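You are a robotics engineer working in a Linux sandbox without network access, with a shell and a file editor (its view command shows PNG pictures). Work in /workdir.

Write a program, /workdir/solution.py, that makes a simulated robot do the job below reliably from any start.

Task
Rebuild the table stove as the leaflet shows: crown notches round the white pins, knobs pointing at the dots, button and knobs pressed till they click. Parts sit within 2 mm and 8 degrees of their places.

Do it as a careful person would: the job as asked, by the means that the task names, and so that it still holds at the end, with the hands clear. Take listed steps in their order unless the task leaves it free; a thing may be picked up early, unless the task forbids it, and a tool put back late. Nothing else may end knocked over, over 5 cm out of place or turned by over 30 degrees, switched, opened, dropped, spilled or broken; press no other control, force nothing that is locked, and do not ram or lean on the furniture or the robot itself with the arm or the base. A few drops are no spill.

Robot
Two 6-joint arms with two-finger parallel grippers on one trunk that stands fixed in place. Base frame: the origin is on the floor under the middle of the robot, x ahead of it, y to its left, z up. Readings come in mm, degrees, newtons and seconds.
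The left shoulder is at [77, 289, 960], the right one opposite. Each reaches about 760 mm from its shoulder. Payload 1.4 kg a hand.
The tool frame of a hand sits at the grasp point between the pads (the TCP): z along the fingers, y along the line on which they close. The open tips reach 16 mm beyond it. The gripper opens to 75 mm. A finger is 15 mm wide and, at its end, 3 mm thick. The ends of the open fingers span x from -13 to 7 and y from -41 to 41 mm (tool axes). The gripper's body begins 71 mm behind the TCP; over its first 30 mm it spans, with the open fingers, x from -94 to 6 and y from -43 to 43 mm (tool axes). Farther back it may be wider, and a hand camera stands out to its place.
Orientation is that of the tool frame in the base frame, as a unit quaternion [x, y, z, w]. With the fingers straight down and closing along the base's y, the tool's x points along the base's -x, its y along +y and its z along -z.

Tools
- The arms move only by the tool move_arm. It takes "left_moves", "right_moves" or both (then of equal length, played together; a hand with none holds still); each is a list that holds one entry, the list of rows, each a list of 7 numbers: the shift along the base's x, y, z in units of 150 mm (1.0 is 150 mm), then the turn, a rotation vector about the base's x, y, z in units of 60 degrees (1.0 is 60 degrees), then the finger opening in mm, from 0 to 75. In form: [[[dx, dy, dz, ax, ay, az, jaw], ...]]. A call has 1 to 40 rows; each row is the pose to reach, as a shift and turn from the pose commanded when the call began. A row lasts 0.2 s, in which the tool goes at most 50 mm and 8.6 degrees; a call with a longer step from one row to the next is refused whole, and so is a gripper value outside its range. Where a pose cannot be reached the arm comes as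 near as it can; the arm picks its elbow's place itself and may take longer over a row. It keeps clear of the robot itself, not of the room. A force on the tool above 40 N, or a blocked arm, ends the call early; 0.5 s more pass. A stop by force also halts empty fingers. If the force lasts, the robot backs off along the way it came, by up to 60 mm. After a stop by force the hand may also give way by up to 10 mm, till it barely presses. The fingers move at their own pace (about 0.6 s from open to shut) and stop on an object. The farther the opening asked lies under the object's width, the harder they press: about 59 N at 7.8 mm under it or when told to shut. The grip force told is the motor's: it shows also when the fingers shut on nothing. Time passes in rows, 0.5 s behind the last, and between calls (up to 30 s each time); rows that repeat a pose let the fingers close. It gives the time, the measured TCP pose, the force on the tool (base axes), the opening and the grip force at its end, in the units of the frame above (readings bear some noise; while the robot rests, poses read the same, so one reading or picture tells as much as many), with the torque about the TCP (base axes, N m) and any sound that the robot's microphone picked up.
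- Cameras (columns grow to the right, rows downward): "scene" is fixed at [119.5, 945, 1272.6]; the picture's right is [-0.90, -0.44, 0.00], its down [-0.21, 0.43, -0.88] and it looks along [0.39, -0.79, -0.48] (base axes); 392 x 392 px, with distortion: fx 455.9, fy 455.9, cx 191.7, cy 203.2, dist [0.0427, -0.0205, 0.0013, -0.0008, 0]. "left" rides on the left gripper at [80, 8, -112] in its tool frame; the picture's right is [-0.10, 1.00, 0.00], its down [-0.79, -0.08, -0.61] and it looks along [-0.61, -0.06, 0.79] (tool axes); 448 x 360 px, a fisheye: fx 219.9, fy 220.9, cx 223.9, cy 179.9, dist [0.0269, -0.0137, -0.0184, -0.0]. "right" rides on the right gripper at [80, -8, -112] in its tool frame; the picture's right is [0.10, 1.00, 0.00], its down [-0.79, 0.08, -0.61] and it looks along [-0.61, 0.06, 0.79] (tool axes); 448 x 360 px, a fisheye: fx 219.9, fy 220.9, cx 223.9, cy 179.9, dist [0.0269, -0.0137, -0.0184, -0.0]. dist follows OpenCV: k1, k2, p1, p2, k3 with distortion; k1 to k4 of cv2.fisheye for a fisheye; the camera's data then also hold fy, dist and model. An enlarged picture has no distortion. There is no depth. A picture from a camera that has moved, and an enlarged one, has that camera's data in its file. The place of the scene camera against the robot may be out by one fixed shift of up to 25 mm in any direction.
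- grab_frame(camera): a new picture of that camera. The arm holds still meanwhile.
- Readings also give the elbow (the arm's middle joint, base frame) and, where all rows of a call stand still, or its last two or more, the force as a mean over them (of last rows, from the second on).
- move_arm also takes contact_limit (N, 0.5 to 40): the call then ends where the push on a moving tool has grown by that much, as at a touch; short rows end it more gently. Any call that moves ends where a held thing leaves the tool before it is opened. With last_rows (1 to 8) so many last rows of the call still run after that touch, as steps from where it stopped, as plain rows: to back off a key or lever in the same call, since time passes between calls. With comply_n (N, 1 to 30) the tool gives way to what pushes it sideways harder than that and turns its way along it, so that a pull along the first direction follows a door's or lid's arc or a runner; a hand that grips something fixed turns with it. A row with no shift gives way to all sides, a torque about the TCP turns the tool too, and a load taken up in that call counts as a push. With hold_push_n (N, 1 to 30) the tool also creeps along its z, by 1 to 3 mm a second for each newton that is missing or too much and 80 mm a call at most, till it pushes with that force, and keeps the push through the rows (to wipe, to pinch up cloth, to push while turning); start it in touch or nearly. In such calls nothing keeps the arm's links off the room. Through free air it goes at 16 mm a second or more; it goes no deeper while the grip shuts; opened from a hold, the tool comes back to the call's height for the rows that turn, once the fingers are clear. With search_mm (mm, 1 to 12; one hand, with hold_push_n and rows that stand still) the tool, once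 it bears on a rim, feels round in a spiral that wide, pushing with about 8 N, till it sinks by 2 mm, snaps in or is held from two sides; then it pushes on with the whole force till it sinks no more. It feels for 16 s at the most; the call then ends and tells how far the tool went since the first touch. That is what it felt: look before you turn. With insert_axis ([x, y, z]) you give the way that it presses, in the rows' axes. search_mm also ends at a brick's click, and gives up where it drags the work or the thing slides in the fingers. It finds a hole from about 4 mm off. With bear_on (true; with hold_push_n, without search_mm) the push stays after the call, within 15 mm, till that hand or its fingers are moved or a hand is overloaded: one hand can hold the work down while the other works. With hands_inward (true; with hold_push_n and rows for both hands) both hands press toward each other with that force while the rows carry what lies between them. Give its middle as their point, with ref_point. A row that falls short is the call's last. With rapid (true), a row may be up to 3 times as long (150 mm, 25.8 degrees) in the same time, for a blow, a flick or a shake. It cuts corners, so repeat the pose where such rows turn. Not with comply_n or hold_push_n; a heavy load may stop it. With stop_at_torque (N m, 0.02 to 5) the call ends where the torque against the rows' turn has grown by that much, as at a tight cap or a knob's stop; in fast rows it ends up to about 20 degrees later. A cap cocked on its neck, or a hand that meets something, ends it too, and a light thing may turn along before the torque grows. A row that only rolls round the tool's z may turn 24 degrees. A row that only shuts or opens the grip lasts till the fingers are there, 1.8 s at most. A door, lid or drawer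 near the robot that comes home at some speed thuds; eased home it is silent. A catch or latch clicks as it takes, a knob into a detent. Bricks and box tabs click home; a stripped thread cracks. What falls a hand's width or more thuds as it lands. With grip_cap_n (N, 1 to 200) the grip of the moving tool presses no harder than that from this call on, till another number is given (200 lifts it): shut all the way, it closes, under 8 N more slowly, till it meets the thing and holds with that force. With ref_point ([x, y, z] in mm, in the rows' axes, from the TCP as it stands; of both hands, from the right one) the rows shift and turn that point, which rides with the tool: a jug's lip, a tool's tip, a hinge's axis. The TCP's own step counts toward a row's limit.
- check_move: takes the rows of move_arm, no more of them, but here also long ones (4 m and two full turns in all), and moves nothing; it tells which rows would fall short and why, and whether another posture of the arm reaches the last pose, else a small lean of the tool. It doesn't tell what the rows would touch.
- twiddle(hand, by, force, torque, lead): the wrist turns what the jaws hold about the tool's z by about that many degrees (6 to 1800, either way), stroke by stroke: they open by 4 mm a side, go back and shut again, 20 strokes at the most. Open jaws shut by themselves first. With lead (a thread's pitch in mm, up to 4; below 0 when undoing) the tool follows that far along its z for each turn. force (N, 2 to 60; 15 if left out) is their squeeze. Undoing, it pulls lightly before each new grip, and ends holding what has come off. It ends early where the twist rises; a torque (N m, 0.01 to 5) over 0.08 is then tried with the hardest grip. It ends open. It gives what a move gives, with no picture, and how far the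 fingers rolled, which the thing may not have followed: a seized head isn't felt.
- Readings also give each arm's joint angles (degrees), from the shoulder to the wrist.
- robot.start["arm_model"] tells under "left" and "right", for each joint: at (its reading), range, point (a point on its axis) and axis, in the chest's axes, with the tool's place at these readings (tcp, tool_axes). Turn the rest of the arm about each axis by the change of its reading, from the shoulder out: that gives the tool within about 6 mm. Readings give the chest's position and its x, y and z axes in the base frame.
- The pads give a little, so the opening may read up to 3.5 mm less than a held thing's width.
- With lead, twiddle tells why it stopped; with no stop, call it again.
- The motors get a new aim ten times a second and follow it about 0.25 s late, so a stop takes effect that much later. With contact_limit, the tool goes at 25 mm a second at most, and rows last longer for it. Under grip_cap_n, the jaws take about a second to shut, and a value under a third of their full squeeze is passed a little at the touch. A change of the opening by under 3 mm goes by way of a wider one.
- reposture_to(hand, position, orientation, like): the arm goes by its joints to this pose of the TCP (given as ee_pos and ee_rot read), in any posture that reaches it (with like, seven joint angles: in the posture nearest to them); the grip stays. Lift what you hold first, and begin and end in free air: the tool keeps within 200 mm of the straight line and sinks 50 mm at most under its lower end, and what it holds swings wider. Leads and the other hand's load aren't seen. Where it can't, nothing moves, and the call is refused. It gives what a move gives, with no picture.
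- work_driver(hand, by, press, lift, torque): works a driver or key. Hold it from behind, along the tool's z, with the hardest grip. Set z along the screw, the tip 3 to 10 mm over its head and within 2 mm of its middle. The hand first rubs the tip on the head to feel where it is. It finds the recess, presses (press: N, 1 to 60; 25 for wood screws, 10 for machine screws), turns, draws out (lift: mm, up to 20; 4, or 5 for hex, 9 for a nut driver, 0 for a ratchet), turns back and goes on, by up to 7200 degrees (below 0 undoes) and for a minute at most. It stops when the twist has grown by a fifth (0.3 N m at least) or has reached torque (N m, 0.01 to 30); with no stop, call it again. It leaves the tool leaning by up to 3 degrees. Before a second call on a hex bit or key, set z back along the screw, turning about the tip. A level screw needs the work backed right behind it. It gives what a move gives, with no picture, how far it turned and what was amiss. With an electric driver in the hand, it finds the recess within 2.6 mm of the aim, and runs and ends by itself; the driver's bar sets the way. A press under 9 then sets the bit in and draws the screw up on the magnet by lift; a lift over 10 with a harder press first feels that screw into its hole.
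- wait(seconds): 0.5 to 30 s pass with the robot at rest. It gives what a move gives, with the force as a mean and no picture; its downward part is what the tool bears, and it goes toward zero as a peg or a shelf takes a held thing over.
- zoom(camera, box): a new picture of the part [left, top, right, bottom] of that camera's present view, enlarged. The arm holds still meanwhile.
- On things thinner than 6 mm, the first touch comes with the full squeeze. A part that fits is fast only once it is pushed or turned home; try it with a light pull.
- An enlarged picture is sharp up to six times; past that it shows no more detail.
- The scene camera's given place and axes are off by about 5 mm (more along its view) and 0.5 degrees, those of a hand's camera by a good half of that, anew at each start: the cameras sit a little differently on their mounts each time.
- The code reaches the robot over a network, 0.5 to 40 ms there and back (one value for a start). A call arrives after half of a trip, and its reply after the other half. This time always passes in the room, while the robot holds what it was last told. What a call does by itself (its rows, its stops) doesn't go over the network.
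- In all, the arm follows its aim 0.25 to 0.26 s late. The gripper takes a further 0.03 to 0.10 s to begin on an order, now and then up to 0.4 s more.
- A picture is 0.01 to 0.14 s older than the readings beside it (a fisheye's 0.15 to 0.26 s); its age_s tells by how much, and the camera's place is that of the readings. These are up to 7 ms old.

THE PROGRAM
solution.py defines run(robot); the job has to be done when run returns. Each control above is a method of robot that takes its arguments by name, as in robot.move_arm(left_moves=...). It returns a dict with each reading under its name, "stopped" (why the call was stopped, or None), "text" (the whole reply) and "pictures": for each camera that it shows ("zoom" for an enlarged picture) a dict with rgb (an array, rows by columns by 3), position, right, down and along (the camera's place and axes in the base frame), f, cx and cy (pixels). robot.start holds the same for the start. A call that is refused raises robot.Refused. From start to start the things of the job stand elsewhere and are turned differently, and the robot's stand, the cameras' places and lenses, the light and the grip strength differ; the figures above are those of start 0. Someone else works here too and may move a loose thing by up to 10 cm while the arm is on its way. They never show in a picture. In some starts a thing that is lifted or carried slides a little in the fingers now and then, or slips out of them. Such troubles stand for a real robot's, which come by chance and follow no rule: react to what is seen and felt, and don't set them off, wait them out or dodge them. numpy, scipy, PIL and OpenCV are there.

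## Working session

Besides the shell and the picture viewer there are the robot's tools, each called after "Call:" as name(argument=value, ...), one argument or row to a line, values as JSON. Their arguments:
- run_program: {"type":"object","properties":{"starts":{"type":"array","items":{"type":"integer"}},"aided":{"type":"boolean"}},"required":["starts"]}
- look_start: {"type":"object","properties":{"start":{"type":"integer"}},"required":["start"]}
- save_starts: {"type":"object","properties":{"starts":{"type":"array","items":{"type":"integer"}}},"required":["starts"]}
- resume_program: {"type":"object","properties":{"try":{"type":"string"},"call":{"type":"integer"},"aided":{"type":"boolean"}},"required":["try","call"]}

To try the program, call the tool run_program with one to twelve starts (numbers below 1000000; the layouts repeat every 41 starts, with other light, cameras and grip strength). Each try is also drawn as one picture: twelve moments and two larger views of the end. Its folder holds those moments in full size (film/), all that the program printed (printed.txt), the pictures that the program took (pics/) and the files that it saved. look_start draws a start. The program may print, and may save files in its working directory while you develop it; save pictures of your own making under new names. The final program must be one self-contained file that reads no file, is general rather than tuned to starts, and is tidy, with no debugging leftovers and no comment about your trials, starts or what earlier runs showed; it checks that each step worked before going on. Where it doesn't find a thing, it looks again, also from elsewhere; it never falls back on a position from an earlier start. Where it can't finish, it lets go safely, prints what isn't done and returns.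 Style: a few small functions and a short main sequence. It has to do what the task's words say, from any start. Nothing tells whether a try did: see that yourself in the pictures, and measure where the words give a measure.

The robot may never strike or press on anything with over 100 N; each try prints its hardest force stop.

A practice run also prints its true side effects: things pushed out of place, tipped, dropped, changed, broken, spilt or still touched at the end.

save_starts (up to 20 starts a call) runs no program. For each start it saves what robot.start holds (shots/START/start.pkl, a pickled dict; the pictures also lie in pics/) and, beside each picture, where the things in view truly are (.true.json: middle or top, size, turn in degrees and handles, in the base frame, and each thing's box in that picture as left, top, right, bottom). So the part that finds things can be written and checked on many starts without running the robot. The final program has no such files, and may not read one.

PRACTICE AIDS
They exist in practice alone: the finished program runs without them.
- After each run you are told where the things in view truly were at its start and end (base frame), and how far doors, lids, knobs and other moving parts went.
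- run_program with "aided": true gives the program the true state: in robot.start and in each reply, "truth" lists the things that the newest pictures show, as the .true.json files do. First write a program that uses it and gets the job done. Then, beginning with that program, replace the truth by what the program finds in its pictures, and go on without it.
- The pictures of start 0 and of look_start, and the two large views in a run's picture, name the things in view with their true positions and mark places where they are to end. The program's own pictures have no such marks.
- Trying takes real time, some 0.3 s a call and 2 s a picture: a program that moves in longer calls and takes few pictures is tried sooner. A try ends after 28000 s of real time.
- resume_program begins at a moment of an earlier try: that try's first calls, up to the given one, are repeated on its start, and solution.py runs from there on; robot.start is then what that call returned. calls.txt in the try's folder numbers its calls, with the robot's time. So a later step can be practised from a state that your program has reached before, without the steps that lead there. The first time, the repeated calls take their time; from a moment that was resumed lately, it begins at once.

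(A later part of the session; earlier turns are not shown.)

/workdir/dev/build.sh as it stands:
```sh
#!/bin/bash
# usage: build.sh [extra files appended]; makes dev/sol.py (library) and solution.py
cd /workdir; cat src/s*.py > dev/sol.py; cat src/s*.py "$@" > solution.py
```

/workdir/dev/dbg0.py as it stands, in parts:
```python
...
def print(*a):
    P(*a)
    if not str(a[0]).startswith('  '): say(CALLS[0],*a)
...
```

Call:
run_program(
  starts=[410,411,412,413,414,416,417,419,420,423,424,426],
  aided=true,
)

```text
start 410: the program ran to its end; ended at 224 s after 100 calls; force stops 0; side effects: none; picture: runs/034_start410/film.png
truly, at the start (base frame, mm): table stove middle [561.0, 148.0, 784.0], turned -90.0 degrees; large burner crown middle [660.0, -123.0, 761.0], turned 60.0 degrees; large flame ring middle [398.0, -249.0, 750.0], turned -180.0 degrees; large stove cap middle [578.0, -338.0, 746.0], turned 42.0 degrees; stove pan support middle [670.0, 468.0, 771.0], turned -28.0 degrees; small burner crown middle [660.0, -270.0, 761.0], turned -160.0 degrees; small flame ring middle [411.0, -311.0, 750.0], turned -135.0 degrees; small stove cap middle [747.0, -171.0, 746.0], turned 129.0 degrees; stove pan support middle [458.0, 513.0, 771.0], turned 162.0 degrees; stove knob middle [375.0, -112.0, 750.0], turned 27.0 degrees; spark button middle [504.0, -220.0, 756.0], turned -169.0 degrees; burner board middle [560.0, -195.0, 747.0], turned -90.0 degrees
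truly, at the end (base frame, mm): table stove middle [561.0, 148.0, 784.0], turned -90.0 degrees; large burner crown middle [660.0, -123.0, 761.0], turned 60.0 degrees; large flame ring middle [398.0, -249.0, 750.0], turned -180.0 degrees; large stove cap middle [578.0, -338.0, 746.0], turned 42.0 degrees; stove pan support middle [670.0, 468.0, 771.0], turned -28.0 degrees; small burner crown middle [660.0, -270.0, 761.0], turned -160.0 degrees; small flame ring middle [411.0, -311.0, 750.0], turned -135.0 degrees; small stove cap middle [747.0, -171.0, 746.0], turned 129.0 degrees; stove pan support middle [458.0, 513.0, 771.0], turned 162.0 degrees; stove knob middle [489.0, -94.0, 758.0], turned 75.0 degrees; stove knob middle [375.0, -112.0, 750.0], turned 27.0 degrees; spark button middle [504.0, -220.0, 756.0], turned -169.0 degrees; support board middle [543.0, 430.0, 744.0], turned -90.0 degrees
missing [] vain 0 looks 11 []
100 The stove is rebuilt.
100 END calls 100 pics 11 real 361 cpu 32

start 411: the program ran to its end; ended at 218 s after 100 calls; force stops 0; side effects: none; picture: runs/034_start411/film.png
truly, at the start (base frame, mm): table stove middle [436.0, 181.0, 784.0], turned -89.0 degrees; large burner crown middle [496.0, -59.0, 761.0], turned 26.0 degrees; large flame ring middle [439.0, -185.0, 753.0], turned -71.0 degrees; large stove cap middle [333.0, -170.0, 754.0], turned 45.0 degrees; stove pan support middle [542.0, 552.0, 771.0], turned -137.0 degrees; small burner crown middle [539.0, -289.0, 753.0], turned -58.0 degrees; small flame ring middle [460.0, -283.0, 745.0], turned 173.0 degrees; small stove cap middle [364.0, -314.0, 746.0], turned -167.0 degrees; stove pan support middle [333.0, 571.0, 771.0],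 turned 108.0 degrees; stove knob middle [341.0, -70.0, 758.0], turned -73.0 degrees; stove knob middle [268.0, -159.0, 758.0], turned 90.0 degrees; spark button middle [387.0, -274.0, 749.0], turned -8.0 degrees; burner board middle [410.0, -145.0, 747.0], turned -90.0 degrees
truly, at the end (base frame, mm): table stove middle [436.0, 181.0, 784.0], turned -89.0 degrees; large burner crown middle [496.0, -59.0, 761.0], turned 26.0 degrees; large flame ring middle [439.0, -185.0, 753.0], turned -71.0 degrees; large stove cap middle [333.0, -170.0, 754.0], turned 45.0 degrees; stove pan support middle [542.0, 552.0, 771.0], turned -137.0 degrees; small burner crown middle [539.0, -289.0, 753.0], turned -58.0 degrees; small flame ring middle [460.0, -283.0, 745.0], turned 173.0 degrees; small stove cap middle [364.0, -314.0, 746.0], turned -167.0 degrees; stove pan support middle [333.0, 571.0, 771.0], turned 108.0 degrees; stove knob middle [341.0, -70.0, 758.0], turned -73.0 degrees; stove knob middle [268.0, -159.0, 758.0], turned 90.0 degrees; spark button middle [387.0, -274.0, 749.0], turned -8.0 degrees; support board middle [424.0, 478.0, 744.0], turned -90.0 degrees; burner board middle [410.0, -145.0, 747.0], turned -90.0 degrees
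missing [] vain 0 looks 11 []
100 The stove is rebuilt.
100 END calls 100 pics 11 real 370 cpu 32

start 412: the program ran to its end; ended at 200 s after 97 calls; force stops 0; side effects: none; picture: runs/034_start412/film.png
truly, at the start (base frame, mm): table stove middle [502.0, 239.0, 784.0], turned -90.0 degrees; large burner crown middle [596.0, -16.0, 761.0], turned -3.0 degrees; large flame ring middle [707.0, -170.0, 745.0], turned -131.0 degrees; large stove cap middle [527.0, -261.0, 746.0], turned 41.0 degrees; stove pan support middle [591.0, 598.0, 771.0], turned 25.0 degrees; small burner crown middle [562.0, -115.0, 761.0], turned 73.0 degrees; small flame ring middle [485.0, -187.0, 753.0], turned -28.0 degrees; small stove cap middle [288.0, 27.0, 746.0], turned 89.0 degrees; stove pan support middle [303.0, 534.0, 770.0], turned -71.0 degrees; stove knob middle [304.0, -42.0, 755.0], turned 56.0 degrees; stove knob middle [327.0, -95.0, 758.0], turned -73.0 degrees; spark button middle [309.0, -263.0, 748.0], turned 173.0 degrees; burner board middle [460.0, -95.0, 747.0], turned -90.0 degrees
truly, at the end (base frame, mm): table stove middle [502.0, 239.0, 784.0], turned -90.0 degrees; large burner crown middle [596.0, -16.0, 761.0], turned -3.0 degrees; large flame ring middle [707.0, -170.0, 745.0], turned -131.0 degrees; large stove cap middle [527.0, -261.0, 746.0], turned 41.0 degrees; stove pan support middle [591.0, 598.0, 771.0], turned 25.0 degrees; small burner crown middle [562.0, -115.0, 761.0], turned 73.0 degrees; small flame ring middle [485.0, -187.0, 753.0], turned -28.0 degrees; small stove cap middle [288.0, 27.0, 746.0], turned 89.0 degrees; stove pan support middle [303.0, 534.0, 770.0], turned -71.0 degrees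; stove knob middle [304.0, -42.0, 755.0], turned 56.0 degrees; stove knob middle [327.0, -95.0, 758.0], turned -73.0 degrees; spark button middle [309.0, -263.0, 748.0], turned 173.0 degrees; support board middle [446.0, 530.0, 744.0], turned -90.0 degrees; burner board middle [460.0, -95.0, 747.0], turned -90.0 degrees
missing [] vain 0 looks 11 []
97 The stove is rebuilt.
97 END calls 97 pics 11 real 331 cpu 29

start 413: the program ran to its end; ended at 251 s after 110 calls; force stops 0; side effects: none; picture: runs/034_start413/film.png
truly, at the start (base frame, mm): table stove middle [429.0, 86.0, 784.0], turned -86.0 degrees; large burner crown middle [570.0, -165.0, 756.0], turned 127.0 degrees; large flame ring middle [340.0, -437.0, 745.0], turned -139.0 degrees; large stove cap middle [400.0, -277.0, 754.0], turned -164.0 degrees; stove pan support middle [502.0, 471.0, 771.0], turned -100.0 degrees; small burner crown middle [463.0, -411.0, 753.0], turned 140.0 degrees; small flame ring middle [496.0, -248.0, 753.0], turned 60.0 degrees; small stove cap middle [236.0, -74.0, 746.0], turned 168.0 degrees; stove pan support middle [274.0, 474.0, 771.0], turned 100.0 degrees; stove knob middle [245.0, -167.0, 750.0], turned 145.0 degrees; stove knob middle [224.0, -255.0, 750.0], turned -161.0 degrees; spark button middle [316.0, -353.0, 756.0], turned 171.0 degrees; burner board middle [410.0, -245.0, 747.0], turned -90.0 degrees
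truly, at the end (base frame, mm): table stove middle [429.0, 86.0, 784.0], turned -86.0 degrees; large burner crown middle [570.0, -165.0, 756.0], turned 127.0 degrees; large flame ring middle [340.0, -437.0, 745.0], turned -139.0 degrees; large stove cap middle [400.0, -277.0, 754.0], turned -164.0 degrees; stove pan support middle [502.0, 471.0, 771.0], turned -100.0 degrees; small burner crown middle [463.0, -411.0, 753.0], turned 140.0 degrees; small flame ring middle [496.0, -248.0, 753.0], turned 60.0 degrees; small stove cap middle [236.0, -74.0, 746.0], turned 168.0 degrees; stove pan support middle [274.0, 474.0, 771.0], turned 100.0 degrees; stove knob middle [245.0, -167.0, 750.0], turned 145.0 degrees; stove knob middle [224.0, -255.0, 750.0], turned -161.0 degrees; spark button middle [316.0, -353.0, 756.0], turned 171.0 degrees; burner board middle [410.0, -245.0, 747.0], turned -90.0 degrees; stove leaflet middle [691.0, 160.0, 873.0], turned -89.0 degrees
missing [] vain 0 looks 11 ['small cap off 3 tilt 12/0']
110 The stove is rebuilt.
110 END calls 110 pics 11 real 385 cpu 32

start 414: the program ran to its end; ended at 237 s after 110 calls; force stops 0; side effects: none; picture: runs/034_start414/film.png
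truly, at the start (base frame, mm): table stove middle [535.0, 80.0, 784.0], turned -90.0 degrees; large burner crown middle [620.0, -234.0, 761.0], turned 171.0 degrees; large flame ring middle [407.0, -447.0, 745.0], turned 88.0 degrees; large stove cap middle [339.0, -83.0, 746.0], turned -173.0 degrees; stove pan support middle [640.0, 462.0, 771.0], turned 150.0 degrees; small burner crown middle [583.0, -350.0, 761.0], turned -74.0 degrees; small flame ring middle [345.0, -205.0, 745.0], turned 63.0 degrees; small stove cap middle [478.0, -279.0, 754.0], turned 14.0 degrees; stove pan support middle [398.0, 370.0, 775.0], turned 163.0 degrees; stove knob middle [444.0, -140.0, 758.0], turned -169.0 degrees; stove knob middle [354.0, -265.0, 755.0], turned 16.0 degrees; spark button middle [468.0, -348.0, 756.0], turned -135.0 degrees; burner board middle [510.0, -245.0, 747.0], turned -90.0 degrees
truly, at the end (base frame, mm): table stove middle [535.0, 80.0, 784.0], turned -90.0 degrees; large burner crown middle [620.0, -234.0, 761.0], turned 171.0 degrees; large flame ring middle [407.0, -447.0, 745.0], turned 88.0 degrees; large stove cap middle [339.0, -83.0, 746.0], turned -173.0 degrees; stove pan support middle [640.0, 462.0, 771.0], turned 150.0 degrees; small burner crown middle [583.0, -350.0, 761.0], turned -74.0 degrees; small flame ring middle [345.0, -205.0, 745.0], turned 63.0 degrees; small stove cap middle [478.0, -279.0, 754.0], turned 14.0 degrees; stove pan support middle [398.0, 370.0, 775.0], turned 163.0 degrees; stove knob middle [444.0, -140.0, 758.0], turned -169.0 degrees; stove knob middle [354.0, -265.0, 755.0], turned 16.0 degrees; spark button middle [468.0, -348.0, 756.0], turned -135.0 degrees; support board middle [516.0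, 391.0, 744.0], turned -91.0 degrees; burner board middle [510.0, -245.0, 747.0], turned -90.0 degrees
missing [] vain 0 looks 13 []
110 The stove is rebuilt.
110 END calls 110 pics 13 real 370 cpu 31

start 416: the program ran to its end; ended at 221 s after 104 calls; force stops 0; side effects: none; picture: runs/034_start416/film.png
truly, at the start (base frame, mm): table stove middle [565.0, 139.0, 784.0], turned -91.0 degrees; large burner crown middle [651.0, -115.0, 761.0], turned -133.0 degrees; large flame ring middle [380.0, -108.0, 745.0], turned 40.0 degrees; large stove cap middle [692.0, -320.0, 747.0], turned 156.0 degrees; stove pan support middle [706.0, 477.0, 775.0], turned 129.0 degrees; small burner crown middle [603.0, -270.0, 761.0], turned -52.0 degrees; small flame ring middle [493.0, -364.0, 745.0], turned -19.0 degrees; small stove cap middle [381.0, -259.0, 746.0], turned 102.0 degrees; stove pan support middle [429.0, 514.0, 771.0], turned 70.0 degrees; stove knob middle [458.0, -144.0, 758.0], turned 138.0 degrees; stove knob middle [522.0, -194.0, 758.0], turned 9.0 degrees; spark button middle [554.0, -380.0, 748.0], turned 114.0 degrees; burner board middle [560.0, -195.0, 747.0], turned -90.0 degrees
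truly, at the end (base frame, mm): table stove middle [565.0, 139.0, 784.0], turned -91.0 degrees; large burner crown middle [651.0, -115.0, 761.0], turned -133.0 degrees; large flame ring middle [380.0, -108.0, 745.0], turned 40.0 degrees; large stove cap middle [692.0, -320.0, 747.0], turned 156.0 degrees; stove pan support middle [706.0, 477.0, 775.0], turned 129.0 degrees; small burner crown middle [603.0, -270.0, 761.0], turned -52.0 degrees; small flame ring middle [493.0, -364.0, 745.0], turned -19.0 degrees; small stove cap middle [381.0, -259.0, 746.0], turned 102.0 degrees; stove pan support middle [429.0, 514.0, 771.0], turned 70.0 degrees; stove knob middle [458.0, -144.0, 758.0], turned 138.0 degrees; stove knob middle [522.0, -194.0, 758.0], turned 9.0 degrees; spark button middle [554.0, -380.0, 748.0], turned 114.0 degrees; support board middle [563.0, 447.0, 744.0], turned -85.0 degrees; stove leaflet middle [848.0, 80.0, 873.0], turned -89.0 degrees; burner board middle [560.0, -195.0, 747.0], turned -90.0 degrees
missing [] vain 0 looks 11 ['large cap off 12 tilt 3/4']
104 The stove is rebuilt.
104 END calls 104 pics 11 real 362 cpu 33

start 417: the program ran to its end; ended at 199 s after 92 calls; force stops 0; side effects: none; picture: runs/034_start417/film.png
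truly, at the start (base frame, mm): table stove middle [504.0, 177.0, 784.0], turned -92.0 degrees; large burner crown middle [559.0, -89.0, 761.0], turned 39.0 degrees; large stove cap middle [304.0, 19.0, 746.0], turned -139.0 degrees; stove pan support middle [590.0, 540.0, 771.0], turned 36.0 degrees; small burner crown middle [504.0, -364.0, 753.0], turned -162.0 degrees; small stove cap middle [304.0, -208.0, 747.0], turned -155.0 degrees; stove pan support middle [385.0, 575.0, 771.0], turned -154.0 degrees; stove knob middle [304.0, -57.0, 755.0], turned 11.0 degrees; stove knob middle [399.0, -157.0, 758.0], turned -53.0 degrees; spark button middle [535.0, -295.0, 748.0], turned -38.0 degrees; burner board middle [460.0, -145.0, 747.0], turned -90.0 degrees; support board middle [473.0, 480.0, 744.0], turned -90.0 degrees
truly, at the end (base frame, mm): table stove middle [504.0, 177.0, 784.0], turned -92.0 degrees; large burner crown middle [559.0, -89.0, 761.0], turned 39.0 degrees; large flame ring middle [677.0, -112.0, 745.0], turned 33.0 degrees; large stove cap middle [304.0, 19.0, 746.0], turned -139.0 degrees; stove pan support middle [590.0, 540.0, 771.0], turned 36.0 degrees; small burner crown middle [504.0, -364.0, 753.0], turned -162.0 degrees; small flame ring middle [723.0, -181.0, 745.0], turned 57.0 degrees; small stove cap middle [304.0, -208.0, 747.0], turned -155.0 degrees; stove pan support middle [385.0, 575.0, 771.0], turned -154.0 degrees; stove knob middle [304.0, -57.0, 755.0], turned 11.0 degrees; stove knob middle [399.0, -157.0, 758.0], turned -53.0 degrees; spark button middle [535.0, -295.0, 748.0], turned -38.0 degrees; support board middle [473.0, 480.0, 744.0], turned -90.0 degrees; stove leaflet middle [755.0, 180.0, 873.0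], turned -90.0 degrees; burner board middle [460.0, -145.0, 747.0], turned -90.0 degrees
missing [] vain 0 looks 11 ['pan support off 12 tilt 5/5']
92 The stove is rebuilt.
92 END calls 92 pics 11 real 344 cpu 31

start 419: the program ran to its end; ended at 209 s after 101 calls; force stops 0; side effects: none; picture: runs/034_start419/film.png
truly, at the start (base frame, mm): table stove middle [559.0, 128.0, 784.0], turned -90.0 degrees; large burner crown middle [632.0, -103.0, 761.0], turned 77.0 degrees; large flame ring middle [379.0, -135.0, 753.0], turned 140.0 degrees; large stove cap middle [546.0, -283.0, 754.0], turned 5.0 degrees; stove pan support middle [577.0, 486.0, 771.0], turned 98.0 degrees; small burner crown middle [621.0, -374.0, 753.0], turned 117.0 degrees; small flame ring middle [339.0, -284.0, 745.0], turned 174.0 degrees; small stove cap middle [573.0, -189.0, 754.0], turned -22.0 degrees; stove pan support middle [369.0, 424.0, 775.0], turned 39.0 degrees; stove knob middle [449.0, -149.0, 758.0], turned 30.0 degrees; stove knob middle [484.0, -246.0, 758.0], turned 105.0 degrees; spark button middle [412.0, -333.0, 748.0], turned -64.0 degrees; burner board middle [510.0, -195.0, 747.0], turned -90.0 degrees
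truly, at the end (base frame, mm): table stove middle [559.0, 128.0, 784.0], turned -90.0 degrees; large burner crown middle [632.0, -103.0, 761.0], turned 77.0 degrees; large flame ring middle [379.0, -135.0, 753.0], turned 140.0 degrees; large stove cap middle [546.0, -283.0, 754.0], turned 5.0 degrees; stove pan support middle [577.0, 486.0, 771.0], turned 98.0 degrees; small burner crown middle [621.0, -374.0, 753.0], turned 117.0 degrees; small flame ring middle [339.0, -284.0, 745.0], turned 174.0 degrees; small stove cap middle [573.0, -189.0, 754.0], turned -22.0 degrees; stove pan support middle [369.0, 424.0, 775.0], turned 39.0 degrees; stove knob middle [449.0, -149.0, 758.0], turned 30.0 degrees; stove knob middle [484.0, -246.0, 758.0], turned 105.0 degrees; spark button middle [412.0, -333.0, 748.0], turned -64.0 degrees; support board middle [501.0, 432.0, 744.0], turned -86.0 degrees; stove leaflet middle [805.0, 130.0, 873.0], turned -90.0 degrees; burner board middle [510.0, -195.0, 747.0], turned -90.0 degrees
missing [] vain 0 looks 11 []
101 The stove is rebuilt.
101 END calls 101 pics 11 real 359 cpu 32

start 420: the program ran to its end; ended at 226 s after 103 calls; force stops 0; side effects: none; picture: runs/034_start420/film.png
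truly, at the start (base frame, mm): table stove middle [462.0, 177.0, 784.0], turned -87.0 degrees; large burner crown middle [617.0, -95.0, 753.0], turned -67.0 degrees; large flame ring middle [656.0, -283.0, 745.0], turned -172.0 degrees; large stove cap middle [367.0, -167.0, 754.0], turned -147.0 degrees; stove pan support middle [548.0, 551.0, 771.0], turned 98.0 degrees; small burner crown middle [585.0, -241.0, 761.0], turned 16.0 degrees; small flame ring middle [295.0, -69.0, 745.0], turned -130.0 degrees; small stove cap middle [347.0, -289.0, 746.0], turned -13.0 degrees; stove pan support middle [342.0, 471.0, 775.0], turned -94.0 degrees; stove knob middle [411.0, -73.0, 758.0], turned -170.0 degrees; stove knob middle [282.0, -185.0, 750.0], turned 165.0 degrees; spark button middle [426.0, -232.0, 756.0], turned 101.0 degrees; burner board middle [460.0, -145.0, 747.0], turned -90.0 degrees
truly, at the end (base frame, mm): table stove middle [462.0, 177.0, 784.0], turned -87.0 degrees; large burner crown middle [617.0, -95.0, 753.0], turned -67.0 degrees; large flame ring middle [656.0, -283.0, 745.0], turned -172.0 degrees; large stove cap middle [367.0, -167.0, 754.0], turned -147.0 degrees; stove pan support middle [548.0, 551.0, 771.0], turned 98.0 degrees; small burner crown middle [585.0, -241.0, 761.0], turned 16.0 degrees; small flame ring middle [295.0, -69.0, 745.0], turned -130.0 degrees; small stove cap middle [347.0, -289.0, 746.0], turned -13.0 degrees; stove pan support middle [342.0, 471.0, 775.0], turned -94.0 degrees; stove knob middle [411.0, -73.0, 758.0], turned -170.0 degrees; stove knob middle [282.0, -185.0, 750.0], turned 165.0 degrees; spark button middle [426.0, -232.0, 756.0], turned 101.0 degrees; support board middle [460.0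, 480.0, 744.0], turned -90.0 degrees; burner board middle [460.0, -145.0, 747.0], turned -90.0 degrees
missing [] vain 0 looks 11 ['large crown off 12 tilt 1/0']
103 The stove is rebuilt.
103 END calls 103 pics 11 real 385 cpu 32

start 423: the program ran to its end; ended at 239 s after 107 calls; force stops 0; side effects: none; picture: runs/034_start423/film.png
truly, at the start (base frame, mm): table stove middle [557.0, 165.0, 784.0], turned -90.0 degrees; large burner crown middle [588.0, -138.0, 761.0], turned 68.0 degrees; large flame ring middle [600.0, -264.0, 751.0], turned 91.0 degrees; large stove cap middle [516.0, -263.0, 751.0], turned -175.0 degrees; stove pan support middle [662.0, 543.0, 771.0], turned -50.0 degrees; small burner crown middle [720.0, -194.0, 753.0], turned -91.0 degrees; small flame ring middle [350.0, 78.0, 745.0], turned -28.0 degrees; small stove cap middle [445.0, -265.0, 750.0], turned -113.0 degrees; stove pan support middle [411.0, 483.0, 775.0], turned 85.0 degrees; stove knob middle [440.0, -95.0, 758.0], turned 128.0 degrees; stove knob middle [441.0, -154.0, 758.0], turned 107.0 degrees; spark button middle [353.0, -284.0, 748.0], turned 9.0 degrees; burner board middle [510.0, -145.0, 747.0], turned -90.0 degrees
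truly, at the end (base frame, mm): table stove middle [557.0, 165.0, 784.0], turned -90.0 degrees; large burner crown middle [588.0, -138.0, 761.0], turned 68.0 degrees; large flame ring middle [600.0, -264.0, 751.0], turned 91.0 degrees; large stove cap middle [516.0, -263.0, 751.0], turned -175.0 degrees; stove pan support middle [662.0, 543.0, 771.0], turned -50.0 degrees; small burner crown middle [720.0, -194.0, 753.0], turned -91.0 degrees; small flame ring middle [350.0, 78.0, 745.0], turned -28.0 degrees; small stove cap middle [445.0, -265.0, 750.0], turned -113.0 degrees; stove pan support middle [411.0, 483.0, 775.0], turned 85.0 degrees; stove knob middle [440.0, -95.0, 758.0], turned 128.0 degrees; stove knob middle [441.0, -154.0, 758.0], turned 107.0 degrees; spark button middle [353.0, -284.0, 748.0], turned 9.0 degrees; support board middle [517.0, 492.0, 744.0], turned -90.0 degrees; burner board middle [510.0, -145.0, 747.0], turned -90.0 degrees
missing [] vain 0 looks 13 []
107 The stove is rebuilt.
107 END calls 107 pics 13 real 368 cpu 33

start 424: the program ran to its end; ended at 245 s after 110 calls; force stops 0; side effects: none; picture: runs/034_start424/film.png
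truly, at the start (base frame, mm): table stove middle [443.0, 187.0, 784.0], turned -92.0 degrees; large burner crown middle [567.0, -59.0, 753.0], turned -18.0 degrees; large flame ring middle [280.0, -340.0, 745.0], turned 47.0 degrees; large stove cap middle [237.0, -230.0, 746.0], turned -14.0 degrees; stove pan support middle [516.0, 538.0, 775.0], turned -117.0 degrees; small burner crown middle [735.0, -152.0, 753.0], turned -165.0 degrees; small flame ring middle [268.0, 25.0, 745.0], turned 99.0 degrees; small stove cap middle [467.0, -265.0, 747.0], turned 26.0 degrees; stove pan support middle [286.0, 574.0, 771.0], turned 82.0 degrees; stove knob middle [362.0, -66.0, 758.0], turned -80.0 degrees; stove knob middle [349.0, -136.0, 758.0], turned -117.0 degrees; spark button middle [407.0, -299.0, 748.0], turned 46.0 degrees; burner board middle [410.0, -145.0, 747.0], turned -90.0 degrees; stove leaflet middle [708.0, 207.0, 873.0], turned -91.0 degrees
truly, at the end (base frame, mm): table stove middle [443.0, 187.0, 784.0], turned -92.0 degrees; large burner crown middle [567.0, -59.0, 753.0], turned -18.0 degrees; large flame ring middle [280.0, -340.0, 745.0], turned 47.0 degrees; large stove cap middle [237.0, -230.0, 746.0], turned -14.0 degrees; stove pan support middle [516.0, 538.0, 775.0], turned -117.0 degrees; small burner crown middle [735.0, -152.0, 753.0], turned -165.0 degrees; small flame ring middle [268.0, 25.0, 745.0], turned 99.0 degrees; small stove cap middle [467.0, -265.0, 747.0], turned 26.0 degrees; stove pan support middle [286.0, 574.0, 771.0], turned 82.0 degrees; stove knob middle [362.0, -66.0, 758.0], turned -80.0 degrees; stove knob middle [349.0, -136.0, 758.0], turned -117.0 degrees; spark button middle [407.0, -299.0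, 748.0], turned 46.0 degrees; support board middle [414.0, 485.0, 744.0], turned -92.0 degrees; burner board middle [410.0, -145.0, 747.0], turned -90.0 degrees; stove leaflet middle [708.0, 207.0, 873.0], turned -91.0 degrees
missing [] vain 0 looks 12 []
110 The stove is rebuilt.
110 END calls 110 pics 12 real 419 cpu 34

start 426: the program ran to its end; ended at 225 s after 103 calls; force stops 0; side effects: none; picture: runs/034_start426/film.png
truly, at the start (base frame, mm): table stove middle [486.0, 122.0, 784.0], turned -87.0 degrees; large burner crown middle [588.0, -119.0, 761.0], turned 81.0 degrees; large flame ring middle [431.0, -332.0, 745.0], turned -40.0 degrees; large stove cap middle [295.0, -16.0, 746.0], turned -36.0 degrees; stove pan support middle [582.0, 476.0, 771.0], turned 44.0 degrees; small burner crown middle [550.0, -382.0, 753.0], turned 128.0 degrees; small flame ring middle [506.0, -148.0, 753.0], turned 147.0 degrees; small stove cap middle [286.0, -227.0, 746.0], turned -39.0 degrees; stove pan support middle [374.0, 490.0, 771.0], turned -3.0 degrees; stove knob middle [318.0, -128.0, 758.0], turned -27.0 degrees; stove knob middle [392.0, -161.0, 758.0], turned 80.0 degrees; spark button middle [338.0, -350.0, 748.0], turned -113.0 degrees; burner board middle [460.0, -195.0, 747.0], turned -90.0 degrees
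truly, at the end (base frame, mm): table stove middle [486.0, 122.0, 784.0], turned -87.0 degrees; large burner crown middle [588.0, -119.0, 761.0], turned 81.0 degrees; large flame ring middle [431.0, -332.0, 745.0], turned -40.0 degrees; large stove cap middle [295.0, -16.0, 746.0], turned -36.0 degrees; stove pan support middle [582.0, 476.0, 771.0], turned 44.0 degrees; small burner crown middle [550.0, -382.0, 753.0], turned 128.0 degrees; small flame ring middle [506.0, -148.0, 753.0], turned 147.0 degrees; small stove cap middle [286.0, -227.0, 746.0], turned -39.0 degrees; stove pan support middle [374.0, 490.0, 771.0], turned -3.0 degrees; stove knob middle [318.0, -128.0, 758.0], turned -27.0 degrees; stove knob middle [392.0, -161.0, 758.0], turned 80.0 degrees; spark button middle [338.0, -350.0, 748.0], turned -113.0 degrees; support board middle [454.0, 414.0, 744.0], turned -89.0 degrees; burner board middle [460.0, -195.0, 747.0], turned -90.0 degrees
missing [] vain 0 looks 12 []
103 The stove is rebuilt.
103 END calls 103 pics 12 real 368 cpu 32
```

```bash
cd /workdir; cp -r src dev/src_035; dev/build.sh dev/dbg0.py; python -c "print([246+l for l in (0,1,2,3,6,9,10,11,14,16,18,30)])"
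```

```text
[246, 247, 248, 249, 252, 255, 256, 257, 260, 262, 264, 276]
```

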